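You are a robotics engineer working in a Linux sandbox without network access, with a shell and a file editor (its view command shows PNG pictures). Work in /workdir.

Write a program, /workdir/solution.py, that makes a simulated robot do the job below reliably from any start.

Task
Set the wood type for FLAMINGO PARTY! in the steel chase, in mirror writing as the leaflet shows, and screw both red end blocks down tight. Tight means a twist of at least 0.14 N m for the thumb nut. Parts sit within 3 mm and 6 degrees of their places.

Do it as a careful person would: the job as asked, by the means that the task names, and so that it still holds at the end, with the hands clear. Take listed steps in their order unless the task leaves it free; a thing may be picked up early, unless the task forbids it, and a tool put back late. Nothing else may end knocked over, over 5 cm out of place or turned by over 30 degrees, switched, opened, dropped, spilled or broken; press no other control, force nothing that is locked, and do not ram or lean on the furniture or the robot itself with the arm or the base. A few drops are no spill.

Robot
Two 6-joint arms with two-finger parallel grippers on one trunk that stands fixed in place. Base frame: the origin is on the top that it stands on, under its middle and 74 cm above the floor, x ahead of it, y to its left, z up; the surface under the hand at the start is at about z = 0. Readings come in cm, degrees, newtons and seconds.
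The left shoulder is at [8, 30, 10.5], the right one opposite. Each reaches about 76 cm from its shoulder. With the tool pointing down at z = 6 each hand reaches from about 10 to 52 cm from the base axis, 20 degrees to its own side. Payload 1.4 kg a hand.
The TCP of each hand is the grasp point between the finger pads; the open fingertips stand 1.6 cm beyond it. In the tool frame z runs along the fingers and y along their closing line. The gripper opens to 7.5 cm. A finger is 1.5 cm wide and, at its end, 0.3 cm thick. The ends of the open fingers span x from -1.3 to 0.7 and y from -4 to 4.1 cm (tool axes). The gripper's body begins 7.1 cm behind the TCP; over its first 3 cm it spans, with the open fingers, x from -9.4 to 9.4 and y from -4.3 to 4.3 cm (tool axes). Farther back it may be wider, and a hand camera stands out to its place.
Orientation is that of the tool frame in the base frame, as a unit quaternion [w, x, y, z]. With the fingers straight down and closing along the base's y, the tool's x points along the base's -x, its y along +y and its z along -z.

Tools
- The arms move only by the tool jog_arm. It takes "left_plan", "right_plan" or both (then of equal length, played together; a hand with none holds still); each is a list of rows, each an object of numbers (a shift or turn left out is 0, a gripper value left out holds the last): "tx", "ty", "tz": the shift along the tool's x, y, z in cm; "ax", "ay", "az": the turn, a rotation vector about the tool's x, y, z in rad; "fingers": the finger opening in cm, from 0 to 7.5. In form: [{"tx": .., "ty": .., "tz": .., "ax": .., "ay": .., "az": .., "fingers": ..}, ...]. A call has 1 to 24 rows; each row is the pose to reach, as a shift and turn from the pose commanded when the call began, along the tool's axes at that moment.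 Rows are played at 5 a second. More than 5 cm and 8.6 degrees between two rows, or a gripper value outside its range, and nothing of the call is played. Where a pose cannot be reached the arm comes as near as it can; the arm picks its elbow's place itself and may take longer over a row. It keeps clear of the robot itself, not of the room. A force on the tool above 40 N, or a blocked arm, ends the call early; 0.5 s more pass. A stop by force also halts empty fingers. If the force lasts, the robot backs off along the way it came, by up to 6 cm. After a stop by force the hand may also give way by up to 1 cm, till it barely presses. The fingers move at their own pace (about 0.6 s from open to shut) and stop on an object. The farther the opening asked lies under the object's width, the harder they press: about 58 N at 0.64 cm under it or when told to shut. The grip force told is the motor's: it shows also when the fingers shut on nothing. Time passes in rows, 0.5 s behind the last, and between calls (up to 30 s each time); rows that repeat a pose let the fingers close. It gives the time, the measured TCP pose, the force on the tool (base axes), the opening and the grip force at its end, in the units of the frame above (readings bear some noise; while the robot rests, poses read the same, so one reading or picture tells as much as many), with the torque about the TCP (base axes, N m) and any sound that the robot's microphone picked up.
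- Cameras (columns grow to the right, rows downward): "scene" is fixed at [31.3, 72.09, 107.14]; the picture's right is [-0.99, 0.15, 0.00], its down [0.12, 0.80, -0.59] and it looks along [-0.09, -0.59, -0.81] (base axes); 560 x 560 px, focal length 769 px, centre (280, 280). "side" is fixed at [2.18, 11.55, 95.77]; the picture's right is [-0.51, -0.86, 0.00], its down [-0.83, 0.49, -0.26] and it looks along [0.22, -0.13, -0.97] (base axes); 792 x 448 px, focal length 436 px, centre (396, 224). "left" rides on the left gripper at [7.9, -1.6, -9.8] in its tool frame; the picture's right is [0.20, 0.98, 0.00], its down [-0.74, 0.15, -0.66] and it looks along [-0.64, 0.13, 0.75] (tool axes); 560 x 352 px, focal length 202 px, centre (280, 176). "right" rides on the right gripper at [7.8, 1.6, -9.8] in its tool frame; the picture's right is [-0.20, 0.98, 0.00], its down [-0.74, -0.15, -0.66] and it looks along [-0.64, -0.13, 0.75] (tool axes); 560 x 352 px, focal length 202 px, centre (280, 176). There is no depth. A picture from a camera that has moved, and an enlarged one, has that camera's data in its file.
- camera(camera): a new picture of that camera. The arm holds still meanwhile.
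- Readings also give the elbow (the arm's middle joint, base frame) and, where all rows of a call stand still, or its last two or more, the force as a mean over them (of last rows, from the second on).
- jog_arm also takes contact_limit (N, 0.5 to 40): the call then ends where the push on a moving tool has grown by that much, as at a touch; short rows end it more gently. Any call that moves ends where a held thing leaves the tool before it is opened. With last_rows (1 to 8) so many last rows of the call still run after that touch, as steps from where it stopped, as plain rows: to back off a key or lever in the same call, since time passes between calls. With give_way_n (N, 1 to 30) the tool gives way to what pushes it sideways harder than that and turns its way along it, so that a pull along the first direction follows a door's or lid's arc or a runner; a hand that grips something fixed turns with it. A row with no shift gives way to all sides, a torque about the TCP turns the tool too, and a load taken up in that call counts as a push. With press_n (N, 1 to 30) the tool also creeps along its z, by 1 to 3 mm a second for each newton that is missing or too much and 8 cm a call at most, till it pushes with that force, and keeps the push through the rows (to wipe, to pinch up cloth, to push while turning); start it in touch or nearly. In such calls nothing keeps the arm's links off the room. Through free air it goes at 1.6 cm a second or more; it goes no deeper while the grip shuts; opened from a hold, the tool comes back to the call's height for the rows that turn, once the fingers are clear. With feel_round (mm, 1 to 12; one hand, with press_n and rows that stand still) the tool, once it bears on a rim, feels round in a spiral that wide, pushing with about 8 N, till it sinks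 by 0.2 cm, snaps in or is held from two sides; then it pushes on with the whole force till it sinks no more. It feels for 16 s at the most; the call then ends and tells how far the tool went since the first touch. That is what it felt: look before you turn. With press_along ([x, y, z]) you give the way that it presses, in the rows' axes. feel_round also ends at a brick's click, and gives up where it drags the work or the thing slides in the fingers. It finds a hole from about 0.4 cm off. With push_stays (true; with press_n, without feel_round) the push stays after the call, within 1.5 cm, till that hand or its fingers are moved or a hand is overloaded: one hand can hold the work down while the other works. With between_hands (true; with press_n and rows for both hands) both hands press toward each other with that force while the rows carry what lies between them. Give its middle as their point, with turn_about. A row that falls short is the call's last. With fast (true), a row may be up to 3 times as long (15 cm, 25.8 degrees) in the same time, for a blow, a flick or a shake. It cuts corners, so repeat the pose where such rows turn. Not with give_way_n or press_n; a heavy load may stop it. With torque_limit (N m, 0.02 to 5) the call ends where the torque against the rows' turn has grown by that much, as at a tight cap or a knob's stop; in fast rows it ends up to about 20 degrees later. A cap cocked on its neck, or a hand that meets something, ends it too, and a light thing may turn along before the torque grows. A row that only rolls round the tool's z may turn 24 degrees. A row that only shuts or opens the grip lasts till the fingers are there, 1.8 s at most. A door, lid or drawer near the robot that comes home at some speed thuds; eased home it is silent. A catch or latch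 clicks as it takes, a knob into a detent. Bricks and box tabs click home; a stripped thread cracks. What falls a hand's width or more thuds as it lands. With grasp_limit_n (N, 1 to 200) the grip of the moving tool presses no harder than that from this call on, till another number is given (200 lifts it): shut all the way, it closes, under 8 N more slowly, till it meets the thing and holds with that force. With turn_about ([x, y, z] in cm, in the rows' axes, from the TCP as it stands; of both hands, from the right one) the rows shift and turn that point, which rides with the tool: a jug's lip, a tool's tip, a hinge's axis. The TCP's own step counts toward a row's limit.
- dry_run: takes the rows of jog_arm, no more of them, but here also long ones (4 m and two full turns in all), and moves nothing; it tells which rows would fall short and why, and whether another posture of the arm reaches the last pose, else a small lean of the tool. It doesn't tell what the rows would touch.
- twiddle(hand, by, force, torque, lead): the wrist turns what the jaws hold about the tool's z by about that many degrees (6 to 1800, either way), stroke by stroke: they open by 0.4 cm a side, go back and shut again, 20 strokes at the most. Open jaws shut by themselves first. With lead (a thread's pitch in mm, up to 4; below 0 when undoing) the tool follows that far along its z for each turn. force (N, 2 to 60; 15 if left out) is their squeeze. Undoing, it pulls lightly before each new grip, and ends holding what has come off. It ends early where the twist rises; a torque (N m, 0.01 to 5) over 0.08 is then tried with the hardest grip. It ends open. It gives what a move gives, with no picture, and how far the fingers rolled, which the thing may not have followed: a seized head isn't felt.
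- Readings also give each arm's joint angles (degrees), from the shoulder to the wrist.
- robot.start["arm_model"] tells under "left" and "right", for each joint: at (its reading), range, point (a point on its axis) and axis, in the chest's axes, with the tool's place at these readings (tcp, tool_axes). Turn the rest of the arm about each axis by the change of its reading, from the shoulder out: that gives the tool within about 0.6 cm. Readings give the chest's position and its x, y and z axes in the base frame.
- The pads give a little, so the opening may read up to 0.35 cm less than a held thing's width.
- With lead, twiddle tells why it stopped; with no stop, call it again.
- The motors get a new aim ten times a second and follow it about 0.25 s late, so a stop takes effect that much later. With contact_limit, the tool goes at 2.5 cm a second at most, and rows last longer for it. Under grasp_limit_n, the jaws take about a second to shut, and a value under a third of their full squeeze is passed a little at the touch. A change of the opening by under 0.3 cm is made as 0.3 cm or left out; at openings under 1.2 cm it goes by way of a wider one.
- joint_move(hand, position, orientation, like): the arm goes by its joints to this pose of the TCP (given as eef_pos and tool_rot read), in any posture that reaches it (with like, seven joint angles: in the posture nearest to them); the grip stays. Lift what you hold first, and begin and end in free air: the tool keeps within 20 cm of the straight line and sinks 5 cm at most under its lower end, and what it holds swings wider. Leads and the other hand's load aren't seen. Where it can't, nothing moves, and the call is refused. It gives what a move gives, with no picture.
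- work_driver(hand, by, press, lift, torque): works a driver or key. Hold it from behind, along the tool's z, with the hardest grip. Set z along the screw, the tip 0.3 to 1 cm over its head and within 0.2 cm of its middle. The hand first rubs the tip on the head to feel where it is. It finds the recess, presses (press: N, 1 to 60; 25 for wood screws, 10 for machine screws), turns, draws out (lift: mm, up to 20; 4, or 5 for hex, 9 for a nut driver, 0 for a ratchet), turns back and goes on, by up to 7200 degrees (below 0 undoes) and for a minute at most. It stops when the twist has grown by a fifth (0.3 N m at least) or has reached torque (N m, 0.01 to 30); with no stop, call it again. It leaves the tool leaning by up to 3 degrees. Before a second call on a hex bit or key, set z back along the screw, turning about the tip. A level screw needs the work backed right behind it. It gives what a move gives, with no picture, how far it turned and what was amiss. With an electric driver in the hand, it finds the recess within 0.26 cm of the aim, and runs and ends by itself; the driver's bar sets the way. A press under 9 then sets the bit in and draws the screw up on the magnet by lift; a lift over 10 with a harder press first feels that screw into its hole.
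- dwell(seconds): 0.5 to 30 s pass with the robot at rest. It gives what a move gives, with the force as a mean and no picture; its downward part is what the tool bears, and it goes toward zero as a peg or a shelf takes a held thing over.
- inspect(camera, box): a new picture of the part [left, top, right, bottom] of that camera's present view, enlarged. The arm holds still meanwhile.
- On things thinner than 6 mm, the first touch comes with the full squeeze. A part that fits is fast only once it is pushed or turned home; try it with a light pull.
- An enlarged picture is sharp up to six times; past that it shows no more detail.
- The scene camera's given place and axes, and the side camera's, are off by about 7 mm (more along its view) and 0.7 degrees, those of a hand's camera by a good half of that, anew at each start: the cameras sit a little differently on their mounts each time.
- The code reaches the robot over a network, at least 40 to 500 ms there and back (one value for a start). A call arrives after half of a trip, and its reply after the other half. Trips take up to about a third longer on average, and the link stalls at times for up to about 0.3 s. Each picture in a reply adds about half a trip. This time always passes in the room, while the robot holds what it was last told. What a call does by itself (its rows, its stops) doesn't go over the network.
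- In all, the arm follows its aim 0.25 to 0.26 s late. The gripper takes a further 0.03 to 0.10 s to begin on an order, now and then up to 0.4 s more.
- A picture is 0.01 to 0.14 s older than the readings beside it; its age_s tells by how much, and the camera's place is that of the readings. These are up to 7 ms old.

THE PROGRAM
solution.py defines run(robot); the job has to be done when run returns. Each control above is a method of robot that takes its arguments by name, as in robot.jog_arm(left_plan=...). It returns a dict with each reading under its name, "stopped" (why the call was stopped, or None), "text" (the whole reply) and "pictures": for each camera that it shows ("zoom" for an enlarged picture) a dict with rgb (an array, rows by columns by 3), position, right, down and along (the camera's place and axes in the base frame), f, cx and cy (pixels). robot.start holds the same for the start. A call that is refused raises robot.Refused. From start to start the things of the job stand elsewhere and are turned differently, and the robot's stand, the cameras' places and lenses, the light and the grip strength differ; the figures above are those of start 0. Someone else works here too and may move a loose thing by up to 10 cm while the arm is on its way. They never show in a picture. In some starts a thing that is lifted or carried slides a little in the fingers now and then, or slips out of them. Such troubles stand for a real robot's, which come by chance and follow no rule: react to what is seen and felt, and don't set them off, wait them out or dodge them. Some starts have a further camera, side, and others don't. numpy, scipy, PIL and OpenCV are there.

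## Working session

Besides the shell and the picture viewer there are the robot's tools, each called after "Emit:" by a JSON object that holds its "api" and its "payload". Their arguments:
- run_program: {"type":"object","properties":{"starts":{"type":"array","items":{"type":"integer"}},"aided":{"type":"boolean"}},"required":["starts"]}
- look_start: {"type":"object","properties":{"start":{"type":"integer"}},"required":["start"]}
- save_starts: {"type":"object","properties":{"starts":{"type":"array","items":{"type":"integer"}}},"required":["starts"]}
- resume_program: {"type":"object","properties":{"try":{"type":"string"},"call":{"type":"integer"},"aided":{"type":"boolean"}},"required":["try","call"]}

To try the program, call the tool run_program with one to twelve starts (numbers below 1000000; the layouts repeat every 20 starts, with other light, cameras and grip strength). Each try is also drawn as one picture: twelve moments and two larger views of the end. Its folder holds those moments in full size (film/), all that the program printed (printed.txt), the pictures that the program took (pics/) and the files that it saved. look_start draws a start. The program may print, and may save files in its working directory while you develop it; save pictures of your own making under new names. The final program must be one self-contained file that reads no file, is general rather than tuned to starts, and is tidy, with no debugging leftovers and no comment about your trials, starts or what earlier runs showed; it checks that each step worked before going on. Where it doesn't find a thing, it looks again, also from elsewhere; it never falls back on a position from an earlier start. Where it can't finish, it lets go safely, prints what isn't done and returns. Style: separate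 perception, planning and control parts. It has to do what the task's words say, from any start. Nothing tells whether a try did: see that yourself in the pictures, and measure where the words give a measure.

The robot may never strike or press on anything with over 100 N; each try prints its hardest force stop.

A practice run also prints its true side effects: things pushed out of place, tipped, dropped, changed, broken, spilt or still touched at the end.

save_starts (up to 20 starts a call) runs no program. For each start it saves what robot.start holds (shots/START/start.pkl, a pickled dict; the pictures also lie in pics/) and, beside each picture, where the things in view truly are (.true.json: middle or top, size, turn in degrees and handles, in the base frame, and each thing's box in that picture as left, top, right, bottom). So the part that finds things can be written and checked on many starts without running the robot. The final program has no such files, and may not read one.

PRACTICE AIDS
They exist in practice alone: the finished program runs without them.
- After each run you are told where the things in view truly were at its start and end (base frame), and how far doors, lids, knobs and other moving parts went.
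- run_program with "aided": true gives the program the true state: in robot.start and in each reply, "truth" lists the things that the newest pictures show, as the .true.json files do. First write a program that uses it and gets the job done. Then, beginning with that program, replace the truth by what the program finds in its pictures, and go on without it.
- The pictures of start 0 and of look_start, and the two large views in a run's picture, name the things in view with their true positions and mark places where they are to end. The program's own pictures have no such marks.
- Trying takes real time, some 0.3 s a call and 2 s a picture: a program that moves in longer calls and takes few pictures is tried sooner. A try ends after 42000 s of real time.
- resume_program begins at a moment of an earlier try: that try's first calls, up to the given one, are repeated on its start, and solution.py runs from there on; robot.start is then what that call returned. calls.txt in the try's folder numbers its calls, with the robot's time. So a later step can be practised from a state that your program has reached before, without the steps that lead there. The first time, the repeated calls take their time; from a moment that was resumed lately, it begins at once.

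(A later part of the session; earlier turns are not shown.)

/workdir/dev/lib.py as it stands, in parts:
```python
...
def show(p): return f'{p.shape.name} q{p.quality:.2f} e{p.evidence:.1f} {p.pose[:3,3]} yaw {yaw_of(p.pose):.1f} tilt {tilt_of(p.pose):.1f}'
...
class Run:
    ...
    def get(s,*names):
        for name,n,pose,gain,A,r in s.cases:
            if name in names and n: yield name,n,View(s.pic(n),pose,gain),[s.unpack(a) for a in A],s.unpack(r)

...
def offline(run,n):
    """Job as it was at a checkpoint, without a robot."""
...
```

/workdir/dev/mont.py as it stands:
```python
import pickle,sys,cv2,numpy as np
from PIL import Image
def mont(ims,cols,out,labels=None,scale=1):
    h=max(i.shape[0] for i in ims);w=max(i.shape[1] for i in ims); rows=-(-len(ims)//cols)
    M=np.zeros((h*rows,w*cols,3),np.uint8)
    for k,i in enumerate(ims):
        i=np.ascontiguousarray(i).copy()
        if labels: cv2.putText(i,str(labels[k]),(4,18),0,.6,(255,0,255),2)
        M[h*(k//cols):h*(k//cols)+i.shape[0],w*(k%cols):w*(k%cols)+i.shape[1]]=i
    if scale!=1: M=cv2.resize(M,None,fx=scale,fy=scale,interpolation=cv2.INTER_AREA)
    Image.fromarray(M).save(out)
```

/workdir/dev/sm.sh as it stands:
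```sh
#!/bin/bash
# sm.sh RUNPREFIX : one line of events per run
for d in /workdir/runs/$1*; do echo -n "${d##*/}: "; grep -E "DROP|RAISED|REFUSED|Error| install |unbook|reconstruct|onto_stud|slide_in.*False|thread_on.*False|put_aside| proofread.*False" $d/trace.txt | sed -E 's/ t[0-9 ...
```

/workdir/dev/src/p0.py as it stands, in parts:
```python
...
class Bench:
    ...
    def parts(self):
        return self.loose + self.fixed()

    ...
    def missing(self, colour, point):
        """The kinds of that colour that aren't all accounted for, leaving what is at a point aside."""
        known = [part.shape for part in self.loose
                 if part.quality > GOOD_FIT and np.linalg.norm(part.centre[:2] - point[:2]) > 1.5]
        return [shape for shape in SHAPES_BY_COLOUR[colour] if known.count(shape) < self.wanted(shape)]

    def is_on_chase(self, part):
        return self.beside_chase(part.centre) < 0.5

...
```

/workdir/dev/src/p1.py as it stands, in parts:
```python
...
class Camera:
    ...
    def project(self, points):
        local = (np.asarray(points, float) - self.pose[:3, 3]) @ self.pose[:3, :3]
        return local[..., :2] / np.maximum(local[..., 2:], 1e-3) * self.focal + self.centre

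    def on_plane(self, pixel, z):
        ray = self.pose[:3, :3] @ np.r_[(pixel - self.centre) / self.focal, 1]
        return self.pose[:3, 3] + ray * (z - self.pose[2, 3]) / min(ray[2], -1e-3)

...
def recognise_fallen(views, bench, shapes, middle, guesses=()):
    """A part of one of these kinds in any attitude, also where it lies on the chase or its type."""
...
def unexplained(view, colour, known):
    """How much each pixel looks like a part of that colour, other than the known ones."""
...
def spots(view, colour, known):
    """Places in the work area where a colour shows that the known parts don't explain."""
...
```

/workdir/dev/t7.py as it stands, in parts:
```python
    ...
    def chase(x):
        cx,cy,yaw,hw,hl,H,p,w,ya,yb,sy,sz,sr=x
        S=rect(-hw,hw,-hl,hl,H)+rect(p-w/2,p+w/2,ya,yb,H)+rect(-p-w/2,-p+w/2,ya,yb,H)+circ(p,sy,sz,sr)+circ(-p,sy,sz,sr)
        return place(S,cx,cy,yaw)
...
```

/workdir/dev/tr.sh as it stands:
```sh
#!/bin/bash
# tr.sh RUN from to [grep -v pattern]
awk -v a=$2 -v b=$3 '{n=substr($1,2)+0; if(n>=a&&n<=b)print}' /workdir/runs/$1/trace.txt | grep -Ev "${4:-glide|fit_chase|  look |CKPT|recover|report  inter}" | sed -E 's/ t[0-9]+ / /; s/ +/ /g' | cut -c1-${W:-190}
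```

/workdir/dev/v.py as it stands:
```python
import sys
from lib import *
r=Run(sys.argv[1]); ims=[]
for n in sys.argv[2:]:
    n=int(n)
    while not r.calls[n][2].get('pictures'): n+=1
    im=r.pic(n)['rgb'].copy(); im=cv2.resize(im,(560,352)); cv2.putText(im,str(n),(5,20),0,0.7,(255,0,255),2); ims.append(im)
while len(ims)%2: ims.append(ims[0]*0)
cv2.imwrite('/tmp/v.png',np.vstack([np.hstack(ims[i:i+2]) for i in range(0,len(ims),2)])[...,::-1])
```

View /tmp/v.png

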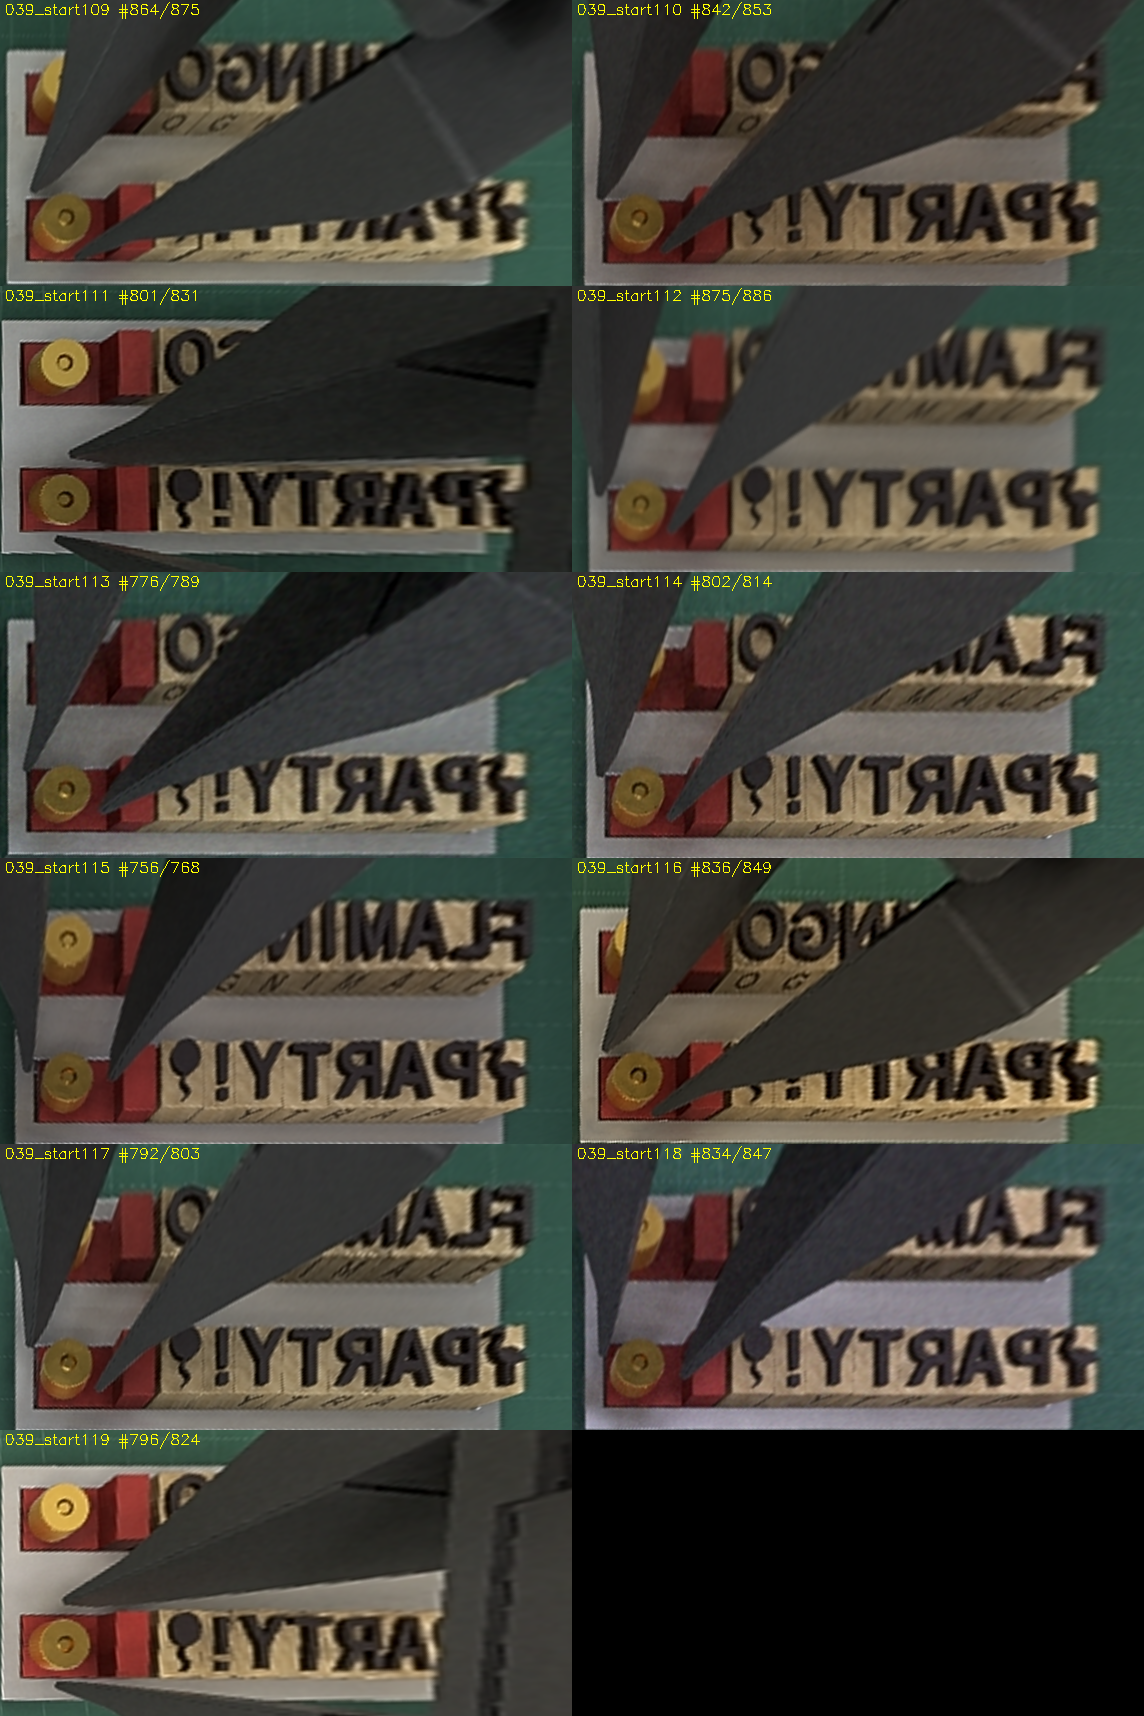

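View /tmp/w.png

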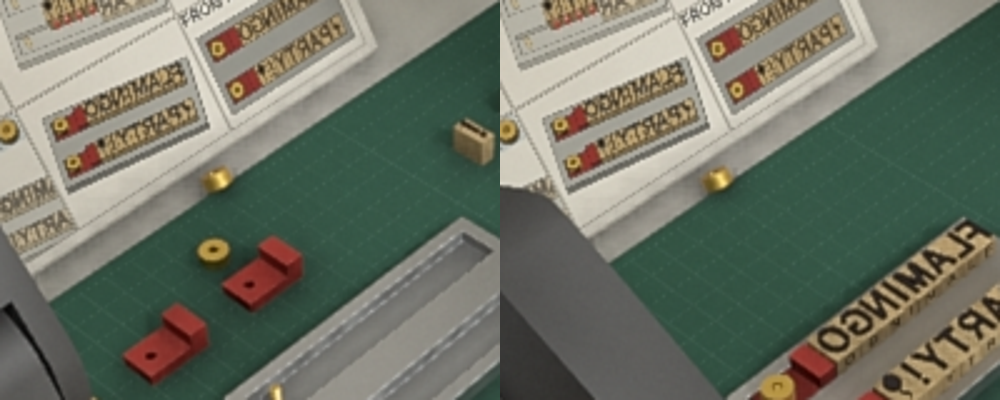

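```bash
cd /workdir/dev; cp -r src src_bak9; W=190 ./tr.sh 039_start109 538 565 'fit_chase|look ' | head -50; echo; W=170 ./sm.sh 037 | grep -E "start(26|27|32)" | sed 's/arm was stopped: stopped in row [0-9]* [a-z]* hand: held thing left tool; commanded pose is now measured one/SLIP/g' | cut -c1-2500
```

```text
#538 glide right [-7.82 5.67 3.17 y89.0 t9.0] err [ 0. 0.1 -0.13] [ 0. -0.2 0.2] F [0.9 1.1 1.4] w 2.48
#538 thread_on [-2.70 8.31 0.42 y0.0 t0.0] -> True
#540 grip right 3.50 w 3.48 [-7.75 5.75 3.05 y89.2 t9.1]
#541 glide right [-7.75 5.75 6.55 y89.2 t9.1] err [-0.06 0.01 -0.07] [-0.2 0. -0. ] F [ 0.1 0.5 -0.3] w 3.48
#541 bring_to_seat [-2.70 8.31 0.42 y0.0 t0.0] -> None
#543 fit_seated -> <end block q0.73 [-7.72 8.54 0.45 y0.4 t4.1]>
#543 look_at_seat end block 0.00 -> <end block q0.73 [-7.72 8.54 0.45 y0.4 t4.1]>
#543 install end block [-2.70 8.38 0.42 y0.0 t0.0]
#543 find thumb nut None -> None
#543 CKPT fetch thumb nut
#544 choose_grasp thumb nut [2.70 8.31 1.32 y0.0 t0.0] -> (G(right c4.2 d1 o3.3 [9.90 2.37 1.95 y140.2 t0.0]) <thumb nut q0.99 [9.90 2.37 -0.00 y0.2 t0.0]>)
#545 glide right [9.90 2.37 5.45 y140.2 t0.0] err [ 0.04 -0.02 0.28] [ 0.1 -0.1 0.1] F [-2.7 -1.7 -0.5] w 4.48
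#547 identify -> <thumb nut q0.99 [9.90 2.37 -0.00 y-2.2 t0.0]>
#548 glide right [9.91 2.37 3.20 y137.8 t0.0] err [-0.01 0.13 -0.01] [ 0. -0. 0.4] F [1.1 0.1 1.1] w 3.28
#549 glide right [9.91 2.37 1.95 y137.8 t0.0] err [0.15 0.24 0.55] [ 0.4 -0.3 0.3] F [0.8 0.8 0.6] w 3.28
#549 fetch RAISED Interrupted("the fingers didn't get round the thumb nut")
#550 glide right [10.05 2.61 6.00 y138.1 t0.5] err [0.03 0.05 0.16] [ 0.3 -0.5 0. ] F [-1.6 -1. -0.2] w 3.28
#550 recover -> None
#550 find thumb nut [9.9 2.37 0.5 ] -> None
#550 CKPT fetch thumb nut
#551 choose_grasp thumb nut [2.70 8.31 1.32 y0.0 t0.0] -> (G(right c4.4 d1 o3.3 [9.91 2.37 1.95 y-82.2 t0.0]) <thumb nut q0.99 [9.90 2.37 -0.00 y-2.2 t0.0]>)
#553 glide right [9.91 2.37 5.45 y-82.2 t0.0] err [-0.09 -0.14 -0.22] [-0.4 0.1 0.3] F [-0.9 -1.1 -0.6] w 4.48
#555 identify -> <thumb nut q0.99 [9.90 2.36 -0.00 y-0.9 t0.0]>
#556 glide right [9.90 2.36 3.20 y-80.9 t0.0] err [0.07 0.04 0.22] [-0. -0.3 -0.1] F [1. 0.7 1. ] w 3.28
#557 glide right [9.90 2.36 3.20 y-80.9 t0.0] err [-0.08 0. -0.29] [-0.1 0.1 -0.1] F [1.5 0.6 1.4] w 3.28
#558 glide right [9.90 2.36 3.20 y-80.9 t0.0] err [-0.08 -0.09 -0.22] [-0.1 0.2 -0.1] F [-1.5 -1.1 -1.4] w 3.28
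#559 glide right [9.90 2.36 3.20 y-80.9 t0.0] err [ 0.01 -0.06 0.11] [0.2 0.1 0.2] F [-0.2 1.3 1.1] w 3.28
#560 glide right [9.90 2.36 1.95 y-80.9 t0.0] err [-0.01 0.04 -0.15] [ 0.1 -0. 0.1] F [-1. -1.5 0. ] w 3.28
#561 grip right 0 w 1.80 [9.92 2.41 1.83 y-80.7 t0.2]
#562 glide right [9.90 2.36 5.45 y-80.9 t0.0] err [0.07 0.1 0.25] [ 0.1 -0.3 0.1] F [-1.1 -0.6 -1.3] w 1.80
#562 fetch thumb nut [2.70 8.31 1.32 y0.0 t0.0] -> None
#562 CKPT bring_to_seat [2.70 8.31 1.32 y0.0 t0.0]
#565 glide right [-2.41 8.43 5.30 y80.2 t0.1] err [ 0.08 0.05 -0.22] [ 0.1 -0. -0.1] F [1.1 0.2 0.5] w 1.80

037_start26: [F] #77 DROP L -2.28,-11.44 #78 dropped [L,A,M] #163 DROP I 2.70,2.34 #164 dropped #179 ! was taken for I #200 R:I? q0.94 t89 #210 I regrasp aside #234 R:I? q0.95 t89 #245 I regrasp aside #262 I needs another grasp #270 I regrasp aside [I] #312 DROP N 0.91,-11.14 #313 dropped [N] #355 right SLIP #375 R:G? q0.96 t89 #383 G regrasp aside #399 G needs another grasp #412 R:G? q0.83 t2 #416 G needs another grasp #430 R:balloon? q0.89 t72 #435 G needs another grasp #448 R:G? q0.83 t0 #461 R:G? q0.84 t9 #468 fingers didnt shut on G #483 R:!? q0.96 t89 #496 R:G? q0.74 t0 #500 G needs another grasp #514 R:!? q0.96 t89 aside #581 R:G? q0.68 t0 #581 no hand can take G #617 R:G? q0.67 t0 #617 no hand can take G #711 GiveUpG cant be found 
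037_start27: #52 DROP F -8.09,-15.08 #53 dropped #74 R:F? q0.94 t90 #83 F regrasp aside #107 R:F? q0.93 t89 #115 F regrasp aside [F,L] #183 DROP A -0.46,-2.53 #184 dropped #206 R:A? q0.87 t0 [A,M,I,N] #314 DROP G -1.86,1.15 #315 dropped #340 R:G? q0.94 t89 #348 G regrasp aside #380 R:G? q0.95 t89 #388 G regrasp aside [G,O] #457 DROP flamingo -4.90,-4.79 #458 dropped #479 R:flamingo? q0.84 t0 [fl] #524 DROP P -6.43,1.88 #525 dropped #550 R:P? q0.86 t0 [P,A] #617 DROP R -3.48,7.62 #618 dropped #643 R:R? q0.91 t89 #643 no hand can take R #666 R:R? q0.91 t89 #666 no hand can take R #689 R:R? q0.91 t89 #689 no hand can take R #712 R:R? q0.91 t89 #712 no hand can take R #735 R:R? q0.91 t89 #735 no hand can take R #758 R:R? q0.91 t89 #758 no hand can take R #781 R:R? q0.90 t89 #781 no hand can take R #804 R:R? q0.90 t89 #804 no hand can take R #827 R:R? q0.90 t89 #827 no hand can take R #850 R:R? q0.89 t89 #850 no hand can take R #873 R:R? q0.90 t89 #873 no hand can take R #896 R:R? q0.91 t89 #896 no hand can take R #919 R:R? q0.90 t89 #919 no hand can take R #942 R:R? q0.90 t89 #942 no hand can take R #961 R:R? q0.86 t89 #961 no hand can take R #982 R:R? q0.90 t89 #982 no hand can take R #1003 R:R? q0.90 t89 #1003 no hand can take R #1024 R:R? q0.90 t89 #1024 no hand can take R #1045 R:R? q0.91 t89 #1045 no hand can take R #1066 R:R? q0.91 t89 #1066 no hand can take R #1087 R:R? q0.91 t89 #1087 no hand can take R #1108 R:R? q0.91 t89 #1108 no hand can take R #1129 R:R? q0.90 t89 #1129 no hand can take R 
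037_start32: [F] #80 DROP L -2.12,-11.83 #81 dropped [L] #126 DROP A -1.64,-10.18 #127 dropped #151 R:A? q0.94 t89 #165 left SLIP #186 R:A? q0.93 t89 #202 R:A? q0.90 t89 #214 A regrasp #218 left SLIP #239 R:A? q0.94 t89 #255 R:A? q0.85 t89 #266 A regrasp aside #292 R:A? q0.90 t89 [A] #333 R:A? q0.89 t89 #348 DROP M -0.94,-14.96 #349 dropped #375 R:A? q0.83 t89 aside #408 R:A? q0.77 t89 aside [M,I,N,G,O] #572 DROP flamingo 1.95,9.68 #573 dropped #602 R:flamingo? q0.94 t89 #610 flamingo regrasp aside [fl,P,A] #711 DROP R -5.97,0.60 #712 dropped #732 R:R? q0.90 t0 [R] #776 DROP T -7.47,-3.31 #777 dropped #862 GiveUpT cant be found 
```

```bash
cd /workdir/dev; sed -n '1,/^class Eyes/p' src/p4.py
```

```text
# ======================================================================================
# Control: one arm, and its camera
# ======================================================================================

class Interrupted(Exception):
    """A step didn't go as planned; looking again and starting it anew may help."""


class GiveUp(Exception):
    """The job can't be taken any further."""


class Hand:
    """Moves one arm to poses in the world, and makes up for the friction in its joints."""
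    FRICTION_LAG = np.array([0.18, 0.56, 0.38, 0.24, 0.22, 0.25])  # degrees
    STIFFNESS = np.array([1.4, 1.4, 1.4, 0.175, 0.175, 0.175])     # N m a degree
    ROLL_FRICTION = 0.04    # N m

    def __init__(self, robot, side, base):
        self.robot, self.side = robot, side
        self.kinematics = Kinematics(robot.start, side)
        self.model = Calibration(self.kinematics, told_pose(robot.start['pictures'][side]), base)
        self.read(robot.start)
        self.aim = self.joints          # the posture last commanded
        self.bias = np.zeros(6)         # what the aim has to lead by, besides friction
        self.aim_known = True
        self.parked = self.is_shut = False

    def read(self, reply):
        w, x, y, z = reply[f'{self.side}_tool_rot']
        told = frame(Rotation.from_quat([x, y, z, w]).as_matrix(), reply[f'{self.side}_eef_pos'])
        coarse = np.array(reply[f'{self.side}_joint angles'], float)[Kinematics.JOINTS]
        self.joints = self.kinematics.inverse(told[None], coarse)[0][0]
        self.width = reply[f'{self.side}_width']
        self.force = np.array(reply[f'{self.side}_wrist_force'])

    @property
    def pose(self):
        return self.model.tool(self.joints)

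    def rows(self, aims, fingers=None):
        steps = [log6(inv(self.kinematics.tool(self.aim)) @ pose)
                 for pose in self.kinematics.tool(np.asarray(aims))]
        for before, step in zip(steps, steps[1:]):
            if np.linalg.norm(step[3:] - before[3:]) > np.pi:     # past half a turn, keep on the same way round
                step[3:] -= 2 * np.pi * unit(step[3:])
        grip = {} if fingers is None else {'fingers': float(np.clip(fingers, 0, 7.5))}
        return [dict(zip(('tx', 'ty', 'tz', 'ax', 'ay', 'az'), map(float, step)), **grip) for step in steps]

    def call(self, aims, fingers=None, **options):
        """One call of the robot. Gives its reply, with 'stopped' set also where it ended far short."""
        self.parked = False
        try:
            reply = self.robot.jog_arm(**{f'{self.side}_plan': self.rows(aims, fingers)}, **options)
        except self.robot.Refused as refusal:
            raise Interrupted(f'a move of the {self.side} arm was refused: {refusal}') from refusal
        self.is_shut = self.is_shut if fingers is None else fingers == 0
        self.read(reply)
        self.aim, stopped = aims[-1], reply['stopped']
        if any('out of reach' in key for key in reply):
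            self.aim_known = False
            if np.abs(self.aim - self.bias - self.joints).max() > 2:
                stopped = stopped or 'out of reach'
        if 'is now the measured one' in (stopped or ''):
            self.aim, self.aim_known = self.joints, True
        elif stopped:       # the robot has moved its aim by itself
            self.aim, self.aim_known = self.joints + self.bias, False
        return {**reply, 'stopped': stopped}

    def regain_aim(self):
        """In free air: names the present posture outright, so that the aim is known again."""
        pose = self.kinematics.tool(self.joints)
        x, y, z, w = Rotation.from_matrix(pose[:3, :3]).as_quat().tolist()
        try:
            reply = self.robot.joint_move(hand=self.side, position=pose[:3, 3].tolist(), orientation=[w, x, y, z],
                                          like=np.insert(self.joints, 2, 0).tolist())
        except self.robot.Refused:
            return
        self.aim, self.aim_known, self.bias = self.joints, True, np.zeros(6)
        self.read(reply)

    def strain(self, posture, force):
        """How far the joints' aims must lie beyond a posture to push with that force there."""
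        tool, twists = self.kinematics.forward(posture)
        force = force @ self.model.base[:3, :3]
        wrench = np.r_[force, np.cross(apply(tool, Z * FINGER_REACH), force)]
        return wrench @ twists / 100 / self.STIFFNESS

    def lead_through(self, postures, strains=0.0):
        """Aims for these postures, in which each joint leads by its friction, a row apart."""
        aims, before = [], self.joints
        last, lead = self.aim, np.clip(self.aim - self.bias - self.joints, -self.FRICTION_LAG, self.FRICTION_LAG)
        for posture, strain in zip(postures, np.broadcast_to(strains, np.shape(postures))):
            moving = np.abs(posture - before) > 0.06
            lead = np.where(moving, self.FRICTION_LAG * np.sign(posture - before), lead)
            before = np.where(moving, posture, before)
            aim = np.clip(posture + lead + strain + self.bias, *(self.kinematics.limits + (0.5, -0.5)).T)
            a, b = self.kinematics.tool(np.array([last, aim]))
            parts = int(np.ceil(max(distance(a, b) / 4.8, angle_between(a, b) / 8.3, 0.1)))
            aims += list(np.linspace(last, aim, parts + 1)[1:])
            last = aim
        return aims

    def play(self, postures, fingers=None, strains=0.0):
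        aims = self.lead_through(postures, strains)
        for first in range(0, len(aims), 24):
            reply = self.call(aims[first:first + 24], fingers)
            if reply['stopped']:
                raise Interrupted(f"the {self.side} arm was stopped: {reply['stopped']}")

    def postures(self, legs):
        """Joint angles along straight legs, each given as its end pose and its number of rows."""
        poses, start = [], self.pose
        for end, count in legs:
            step = log6(inv(start) @ end)
            poses += [start @ exp6(step * share) for share in np.arange(1, count + 1) / count]
            start = end
        postures, room = self.model.joints_for(poses, self.joints)
        if room.min() < -3:
            raise Interrupted(f'the {self.side} arm would meet its limits')
        return postures

    def glide(self, *legs, fingers=None):
        self.play(self.postures(legs), fingers)

    def push(self, *legs):
        """Slides along what the hand touches. Each leg also names the force at its end."""
        postures = self.postures([(end, count) for end, count, _ in legs])
        forces = [np.zeros(3)]
        for _, count, force in legs:
            forces += list(np.linspace(forces[-1], force, count + 1)[1:])
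        self.play(postures, strains=[self.strain(*row) for row in zip(postures, forces[1:])])

    def learn_bias(self):
        """In free air: what the joints trail by beyond their friction will be made up for."""
        lag = self.aim - self.bias - self.joints
        excess = lag - np.clip(lag, -self.FRICTION_LAG, self.FRICTION_LAG)
        self.bias = np.clip(self.bias + 0.5 * excess, -0.8, 0.8)

    def settle(self, goal, tolerance, tries=3):
        """Corrects the aim in free air till the TCP is that near a pose."""
        for _ in range(tries):
            if not is_near(self.pose, goal, tolerance, 1.2):
                self.learn_bias()
                self.glide((goal, 2))

    def descend(self, above, goal):
        """Brings the open fingers down around something. False if they land on top of it."""
        self.settle(above, 0.2)
        self.glide((goal, 3))
        if self.pose[2, 3] > goal[2, 3] + 0.55:
            return False
        self.settle(goal, 0.16)
        return distance(self.pose, goal) < 0.5

    def travel(self, goal, fingers=None):
        """Swings over to a pose, nowhere lower than on the straight way, and round the room's edges."""
        if not self.aim_known:
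            self.regain_aim()
        (end,), (room,) = self.model.joints_for([goal])
        if room < 0:
            raise Interrupted(f"the {self.side} arm can't get there")
        count = int(max(distance(self.pose, goal) / 3.8, np.abs(end - self.joints).max() / 7.5)) + 1
        shares = np.r_[np.arange(1, count) / count, 1 - 0.35 / count, 1 - 0.08 / count, 1]
        postures = self.joints + np.outer(shares, end - self.joints)
        poses = self.model.tool(postures)
        poses[:, 2, 3] = np.maximum(poses[:, 2, 3], self.pose[2, 3] + shares * (goal[2, 3] - self.pose[2, 3]))
        inwards = np.zeros_like(poses)
        inwards[:, :2, 3] = unit(self.model.foot - poses[:, :2, 3]) * np.sin(np.pi * shares)[:, None]
        poses = max((poses + cm * inwards for cm in range(0, 9, 2)), key=lambda way: is_clear(way).sum())
        detour, room = self.model.joints_for(poses)
        usable = (room > 0) & (np.abs(detour - postures).max(1) < 30)
        self.play(np.where(usable[:, None], detour, postures), fingers)
        self.learn_bias()

    def rise(self, height=6.4):
        """Takes the TCP straight up to that height, or as near to it as the arm allows."""
        pose = self.pose
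        lifts = np.arange(0.5, height - pose[2, 3] + 0.25, 0.5)
        if len(lifts):
            room = self.model.joints_for([shift(z=lift) @ pose for lift in lifts], self.joints)[1]
            lift = lifts[room > 0].max(initial=0)
            self.glide((shift(z=min(lift, 0.8)) @ pose, 1), (shift(z=lift) @ pose, 1 + int(lift / 2)))

    def can_reach(self, *poses, margin=0.5):
        """Asks the robot, which knows its own body, whether the arm can take these poses."""
        inwards = shift(*margin * unit(self.model.foot - poses[-1][:2, 3]))
        postures, room = self.model.joints_for([inwards @ pose for pose in poses])
        if room.min() < 0:
            return False
        way = np.linspace(self.joints, postures[0], 7)[1:-1]
        try:
            reply = self.robot.dry_run(**{f'{self.side}_plan': self.rows([*way, *postures])})
        except self.robot.Refused:
            return False
        short = next((value for key, value in reply.items() if 'fall short' in key), '')
        return all(int(row) <= len(way) for row in re.findall(r'\d+', short.split('(')[0]))

    def relax(self):
        """Takes the push off whatever the hand touches."""
        self.call([self.joints + self.bias])

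    def grip(self, opening):
        self.call([self.aim, self.aim], opening)

    def has(self, span):
        """Whether the fingers are shut on something that wide."""
        return -0.45 < self.width - span < 0.2

    def twist(self, degrees, torque):
        """Turns what the fingers hold clockwise. True if that torque was met."""
        start = self.pose
        angles = np.linspace(0, -degrees, 2 + int(abs(degrees) / 7.8))[1:]
        postures = self.postures([(turn(Z, angle, start[:3, 3]) @ start, 1) for angle in angles])
        reply = self.call(self.lead_through(postures)[:24], torque_limit=torque)
        slipping_at = reply[f'{self.side}_torque'][2] - self.ROLL_FRICTION
        return 'torque' in (reply['stopped'] or '') or slipping_at > torque


class Arms:
    """Both hands, of which only one at a time is out over the bench."""

    def __init__(self, hands, planner):
        self.hands, self.planner = hands, planner
        self.busy_side = None

    def use(self, side):
        self.park(but=side)
        return self.hands[side]

    def park(self, but=None):
        self.busy_side = but
        for side, hand in self.hands.items():
            if side != but and not hand.parked:
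                hand.rise()
                hand.travel(self.planner.parking(side))
                hand.parked = True
                hand.aim_known = False      # whatever stops the other arm also moves this one's aim


class Eyes:
```

```bash
cd /workdir/dev; W=170 ./tr.sh 037_start27 628 644 'fit_chase|glide' | head -30; cat > t71.py <<'E'
from lib import *
j,seat=offline('037_start27',660); b=j.bench
print([show(p) for p in b.loose if b.is_on_chase(p)], b.chase[:3,3])
E
python t71.py; python v.py 037_start27 635 639 643
```

```text
#634 look right V1 [-2.48 2.10 11.50 y96.0 t14.8]
#642 look left V1 [-0.82 7.44 8.65 y-149.8 t14.6]
#643 reconstruct -> <R? q0.91 [-3.03 7.35 1.98 y-126.4 t89.8]>
#643 choose_grasp RAISED Interrupted('no hand can take the R')
#643 recover -> None
['R q0.85 e4.1 [-3.28  6.16  2.33] yaw -113.3 tilt 103.8'] [-5.05  0.16  0.  ]
```

View /tmp/v.png

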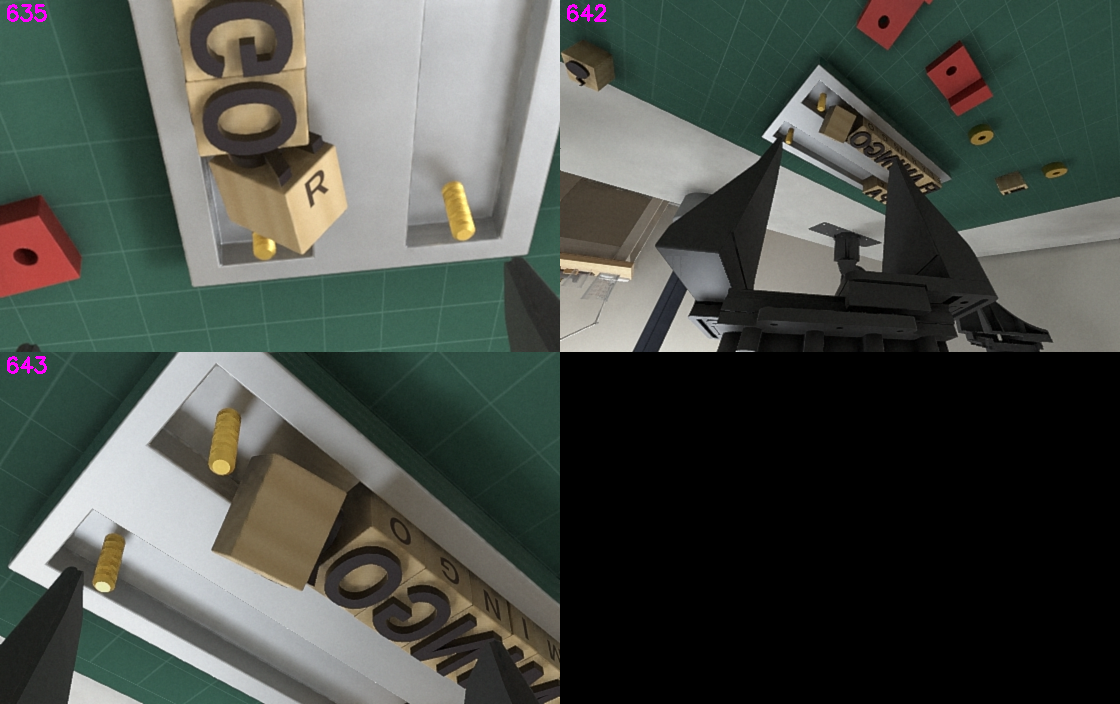

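```bash
cd /workdir/dev; W=170 ./tr.sh 037_start32 776 862 'fit_chase|glide|look_at' | head -50
```

```text
#776 DROP T [-7.47 -3.31 3.47 y0.3 t0.3]
#777 bring_to_seat RAISED Interrupted('dropped')
#778 grip right 0 w 0.00 [-7.78 -0.76 6.10 y90.0 t0.3]
#779 grip right 0.90 w 1.00 [-7.78 -0.76 6.10 y90.0 t0.3]
#780 recover -> None
#783 look right V1 [-7.76 -0.76 11.52 y50.5 t0.2]
#785 look scene V1
#786 recognise -> <balloon q0.89 [-15.08 26.48 -0.20 y-152.5 t22.8]>
#787 look side V1
#791 look right V1 [-5.71 -0.23 11.71 y48.7 t0.2]
#794 look right V1 [6.42 -2.17 11.65 y34.3 t14.7]
#797 look right V1 [-19.73 0.30 11.35 y71.1 t0.1]
#800 look right V1 [-5.82 -13.65 11.80 y28.5 t0.6]
#801 recognise -> <balloon? q0.73 [-6.97 -2.29 1.12 y-0.7 t4.5]>
#804 look right V1 [-17.44 17.09 11.09 y75.4 t29.2]
#805 recognise -> <balloon q0.93 [-15.06 26.59 -0.10 y-154.0 t23.3]>
#808 look right V1 [-7.00 -2.09 11.33 y48.0 t0.3]
#811 look right V1 [6.10 -15.19 11.43 y17.5 t14.6]
#816 look left V1 [-21.86 -4.92 11.35 y-76.8 t29.7]
#819 look left V1 [-5.84 13.66 11.43 y-38.4 t0.4]
#820 recognise -> <A? q0.70 [-6.70 -5.31 1.27 y-69.2 t9.4]>
#823 look left V1 [6.40 15.59 11.68 y-25.5 t15.0]
#826 look left V1 [-19.67 14.03 11.36 y-60.6 t0.3]
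#827 recognise -> <T? q-0.31 [-9.07 9.46 0.92 y-173.1 t63.3]>
#832 look right V1 [-5.88 -27.98 11.70 y-4.5 t0.3]
#835 look right V1 [10.86 -28.02 8.74 y-2.3 t0.0]
#836 ! dry_run None {'right hand would fall short': "row 6 (row 6: the arm would meet the robot's body; short by 3.1 cm and 1.0 degrees; no clear posture reaches the last
#837 ! dry_run None {'right hand would fall short': "row 6 (row 6: the arm would meet the robot's body; short by 4.8 cm and 2.0 degrees; no clear posture reaches the last
#840 look right V1 [-20.14 -28.06 11.52 y-10.5 t0.5]
#845 look left V1 [-5.89 27.97 11.50 y-13.0 t0.2]
#848 look left V1 [6.07 28.30 11.67 y-8.2 t14.6]
#851 look left V1 [-18.90 27.47 8.60 y-27.5 t0.9]
#856 look right V1 [-5.78 -41.98 11.42 y-34.2 t0.3]
#859 look right V1 [6.04 -40.72 11.43 y-22.0 t14.5]
#862 look right V0 [-19.61 -42.74 8.84 y-60.2 t0.2]
#862 find RAISED GiveUp("the T can't be found")
#862 recover -> None
```

```bash
cd /workdir/dev; W=170 ./tr.sh 037_start26 352 470 'fit_chase|glide|look' | head -70
```

```text
#354 grip right 0 w 2.48 [4.49 -22.13 2.86 y89.7 t0.2]
#355 ! jog_arm stopped in row 5 (right hand): the held thing left the tool; the commanded pose is now the measured one {}
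#356 grip right 0 w 0.00 [4.42 -22.06 6.13 y90.2 t0.2]
#357 grip right 0.90 w 1.00 [4.41 -22.07 6.13 y90.2 t0.2]
#358 recover -> None
#362 recognise -> <G? q0.97 [4.50 -21.17 1.00 y177.7 t89.9]>
#362 find G [ 4.42 -22.02 3.24] -> None
#362 CKPT fetch G
#375 reconstruct -> <G? q0.96 [4.51 -21.16 0.99 y177.4 t89.7]>
#376 choose_grasp G [2.70 1.85 0.42 y0.0 t0.0] -> (G(right c8.7 d0 o4.0 [4.61 -19.04 1.91 y87.5 t40.0]) <G? q0.96 [4.51 -21.16 0.99 y177.4 t89.7]>)
#379 identify -> <G? q0.98 [4.50 -21.14 1.00 y177.9 t89.8]>
#382 grip right 0 w 2.50 [4.57 -19.06 2.01 y87.7 t39.9]
#383 fetch G [2.70 1.85 0.42 y0.0 t0.0] -> None
#383 CKPT bring_to_seat [2.70 1.85 0.42 y0.0 t0.0]
#383 bring_to_seat RAISED Interrupted("the G doesn't go into its place as it is held")
#384 grip right 0 w 2.50 [4.65 -19.03 5.28 y87.7 t40.2]
#385 recover -> None
#389 fit_held -> <G q0.87 [3.80 -6.38 3.44 y0.4 t6.8]>
#392 grip right 4.00 w 4.00 [4.12 -6.97 2.21 y89.8 t44.9]
#393 put_aside [2.70 1.85 0.42 y0.0 t0.0] -> None
#393 find G [ 4.12 -6.26 0.08] -> None
#393 CKPT fetch G
#394 choose_grasp G [2.70 1.85 0.42 y0.0 t0.0] -> (G(right c1.5 d1 o4.0 [4.00 -6.28 2.83 y90.0 t10.0]) <G q1.00 [4.00 -6.00 0.00 y0.0 t0.0]>)
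#398 recognise -> <balloon? q0.98 [4.89 -4.38 2.03 y-171.3 t57.8]>
#399 recognise -> <G? q0.91 [4.81 -4.47 2.01 y8.4 t60.5]>
#399 identify -> <G? q0.91 [4.81 -4.47 2.01 y8.4 t60.5]>
#399 fetch RAISED Interrupted('the G needs another grasp')
#399 recover -> None
#399 find G [ 4. -6. 1.15] -> None
#399 CKPT fetch G
#412 reconstruct -> <G? q0.83 [4.55 -6.54 3.53 y171.3 t2.3]>
#413 choose_grasp G [2.70 1.85 0.42 y0.0 t0.0] -> (G(right c28.5 d0 o3.4 [3.42 -6.36 3.26 y-9.6 t45.0]) <G? q0.83 [4.55 -6.54 3.53 y171.3 t2.3]>)
#416 identify -> <G? q0.78 [7.33 -7.07 2.29 y176.5 t0.0]>
#416 fetch RAISED Interrupted('the G needs another grasp')
#417 recover -> None
#417 find G [ 4.54 -6.5 2.38] -> None
#417 CKPT fetch G
#430 reconstruct -> <balloon? q0.89 [4.85 -5.32 2.62 y102.5 t72.4]>
#431 choose_grasp G [2.70 1.85 0.42 y0.0 t0.0] -> (G(right c26.4 d0 o3.7 [4.66 -6.80 3.51 y-7.5 t17.6]) <balloon? q0.89 [4.85 -5.32 2.62 y102.5 t72.4]>)
#434 recognise -> <G? q0.88 [4.05 -6.19 2.29 y177.4 t0.1]>
#435 identify -> <balloon? q0.90 [5.34 -5.39 1.30 y80.6 t89.9]>
#435 fetch RAISED Interrupted('the G needs another grasp')
#435 recover -> None
#435 find G [ 4.71 -6.41 2.27] -> None
#435 CKPT fetch G
#448 reconstruct -> <G? q0.83 [4.21 -6.14 2.28 y-5.8 t0.1]>
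#461 reconstruct -> <G? q0.84 [4.45 -6.53 3.56 y170.2 t9.8]>
#462 choose_grasp G [2.70 1.85 0.42 y0.0 t0.0] -> (G(right c30.1 d0 o3.4 [3.08 -6.03 2.01 y-5.8 t45.0]) <G? q0.83 [4.21 -6.14 2.28 y-5.8 t0.1]>)
#465 identify -> <G? q0.74 [4.16 -6.06 2.29 y-3.7 t0.0]>
#468 grip right 0 w 2.20 [2.94 -6.08 1.99 y-3.7 t44.8]
#468 fetch RAISED Interrupted("the fingers didn't shut on the G")
#469 grip right 3.10 w 3.12 [2.95 -6.04 1.99 y-3.7 t44.8]
#470 recover -> None
#470 find G [ 4.21 -6.14 1.13] -> None
#470 CKPT fetch G
```

```bash
cd /workdir/dev; python v.py 037_start26 388 389 397 398 412 435; cp /tmp/v.png /tmp/w.png; python v.py 037_start32 783 791 801 820;  grep -n "<!" /workdir/runs/037_start26/*.txt | cut -c1-170 | head
```

```text
/workdir/runs/037_start26/trace.txt:45:#33 t29 recognise -> <!? q0.69 [4.54 -16.46 -0.00 y-179.4 t0.1]>
/workdir/runs/037_start26/trace.txt:57:#39 t39 recognise -> <!? q0.91 [4.51 -16.49 -0.01 y0.8 t0.1]>
/workdir/runs/037_start26/trace.txt:251:#176 t216 choose_grasp  I [2.70 -1.56 0.42 y0.0 t0.0] -> (G(right c1.5 d1 o4.0 [4.51 -16.30 2.80 y90.8 t0.1]) <!? q0.91 [4.51 -16.
/workdir/runs/037_start26/trace.txt:255:#179 t222 identify -> <! q0.93 [4.50 -16.47 -0.00 y-0.3 t0.4]>
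/workdir/runs/037_start26/trace.txt:621:#483 t729 reconstruct -> <!? q0.96 [4.90 -4.94 2.94 y-179.0 t89.7]>
/workdir/runs/037_start26/trace.txt:632:#497 t763 choose_grasp  G [2.70 1.85 0.42 y0.0 t0.0] -> (G(right c10.6 d0 o4.0 [4.94 -7.07 4.36 y-88.4 t40.0]) <!? q0.96 [4.90 -4.
/workdir/runs/037_start26/trace.txt:636:#500 t783 identify -> <!? q0.97 [4.91 -4.94 0.60 y-178.5 t89.8]>
/workdir/runs/037_start26/trace.txt:650:#514 t806 reconstruct -> <!? q0.96 [4.89 -4.93 2.93 y-179.5 t89.4]>
/workdir/runs/037_start26/trace.txt:651:#515 t806 choose_grasp  G [2.70 1.85 0.42 y0.0 t0.0] -> (G(right c8.9 d0 o4.0 [4.94 -7.17 3.75 y91.8 t45.0]) <!? q0.96 [4.89 -4.93
/workdir/runs/037_start26/trace.txt:655:#519 t830 identify -> <!? q0.90 [4.90 -4.91 2.92 y1.8 t89.9]>
```

View /tmp/w.png

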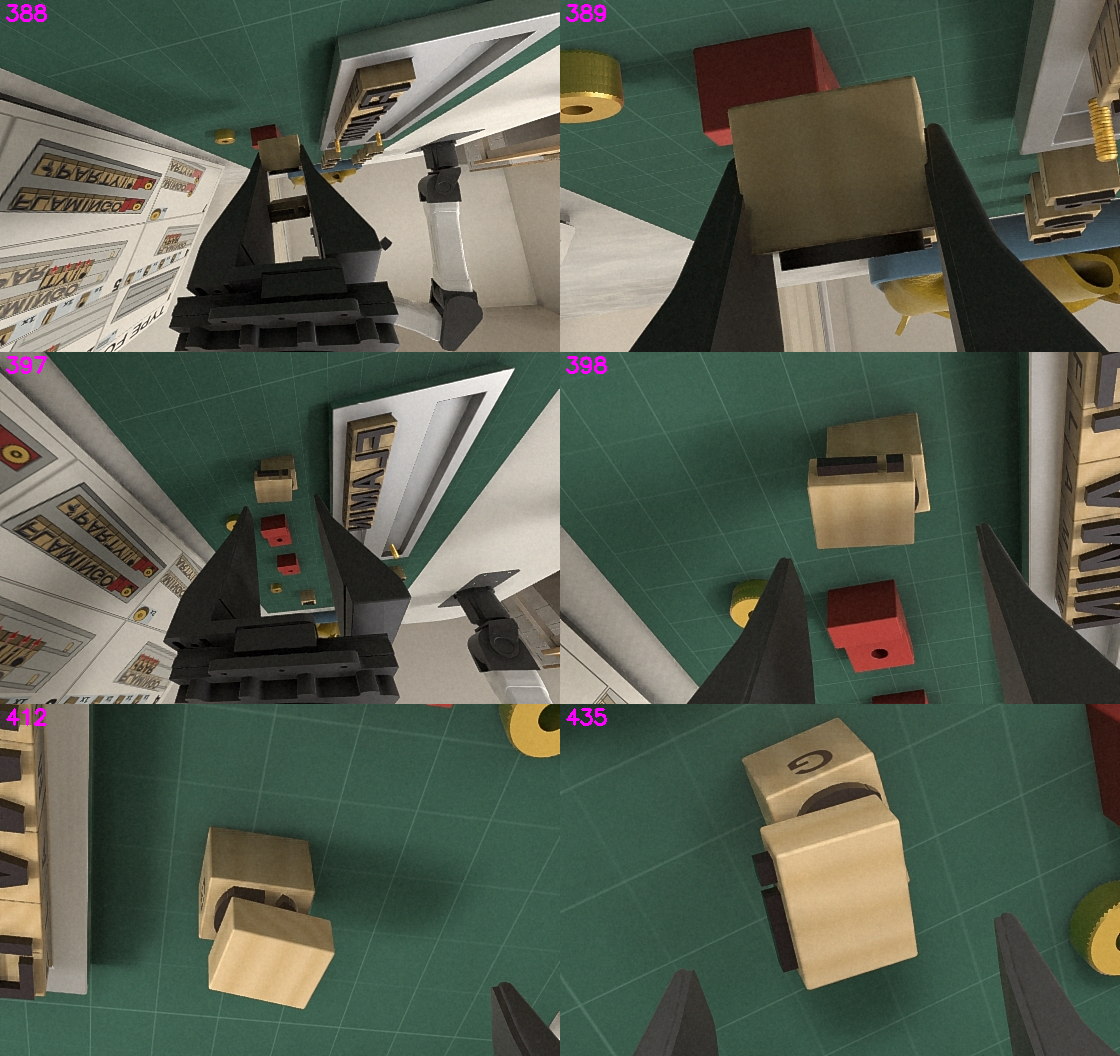

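View /tmp/v.png

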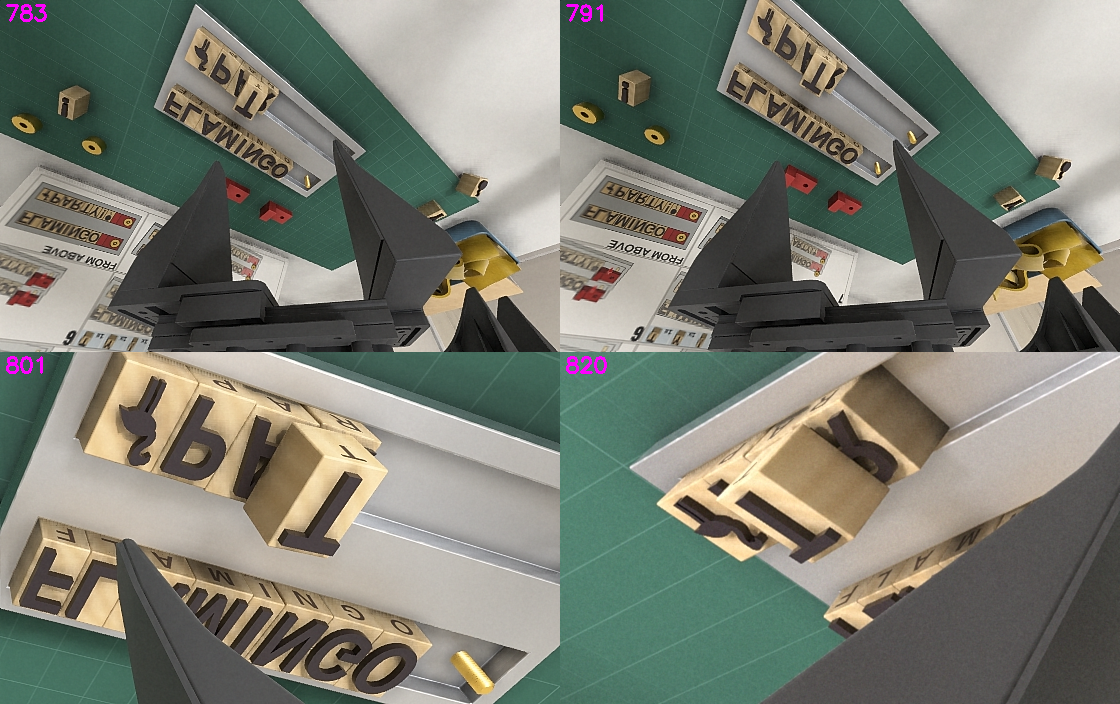

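```bash
cd /workdir/dev; cat > t72.py <<'E'
from lib import *
R=Run('037_start32'); out=[]
rec=[c for c in R.get('recognise') if c[1] in (801,820)]
b=rec[0][3][0]; print([show(p) for p in b.loose])
for name,n,v,A,res in R.get('fit_chase'):
    if n in (783,791,800,808,819):
        u=unexplained(v,'wood',b.parts()); print(n,spots(v,'wood',b.parts())[:12].tolist())
        out.append(np.uint8(np.clip(v.rgb*0.6+u[...,None]*(0,0,255),0,255)))
for name,n,v,A,res in rec:
    b,c,pt=A; print(n,pt,[s.name for s in b.missing(c,pt)],[v.on_plane(v.project(pt),z) for z in (2,3.7)])
    print(show(recognise_fallen([v],b,b.missing(c,pt),v.on_plane(v.project(pt),3.7))))
cv2.imwrite('/tmp/v.png',np.hstack(out[:2])[...,::-1])
E
python t72.py
```

```text
['Y q0.92 e0.0 [-9.48 27.7  -0.  ] yaw 0.1 tilt 0.1', 'end block q0.91 e0.0 [ 6.   10.97 -0.02] yaw 0.4 tilt 0.2', 'end block q0.91 e0.0 [ 6.    2.96 -0.02] yaw 0.4 tilt 0.3', 'thumb nut q0.99 e0.0 [ 10.8  -20.49  -0.  ] yaw -4.2 tilt 0.0', 'thumb nut q1.00 e0.0 [  9.51 -14.39  -0.  ] yaw 1.8 tilt 0.0', '! q0.92 e0.0 [  4.51 -16.5   -0.  ] yaw -0.0 tilt 0.0', 'balloon q0.89 e0.0 [-15.08  26.48  -0.2 ] yaw -152.5 tilt 22.8']
783 []
791 []
800 [[-5.5, -1.75, 1.2]]
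808 []
819 [[-5.5, -7.0, 1.2]]
801 [-5.5  -1.75  1.2 ] ['T'] [array([-5.82, -2.31,  2.  ]), array([-6.51, -3.51,  3.7 ])]
T q0.93 e4.2 [-7.68 -3.37  2.56] yaw 4.4 tilt 1.3
820 [-5.5 -7.   1.2] ['T'] [array([-5.8 , -6.02,  2.  ]), array([-6.44, -3.94,  3.7 ])]
T q0.93 e3.5 [-7.74 -3.53  2.76] yaw 3.6 tilt 1.1
```

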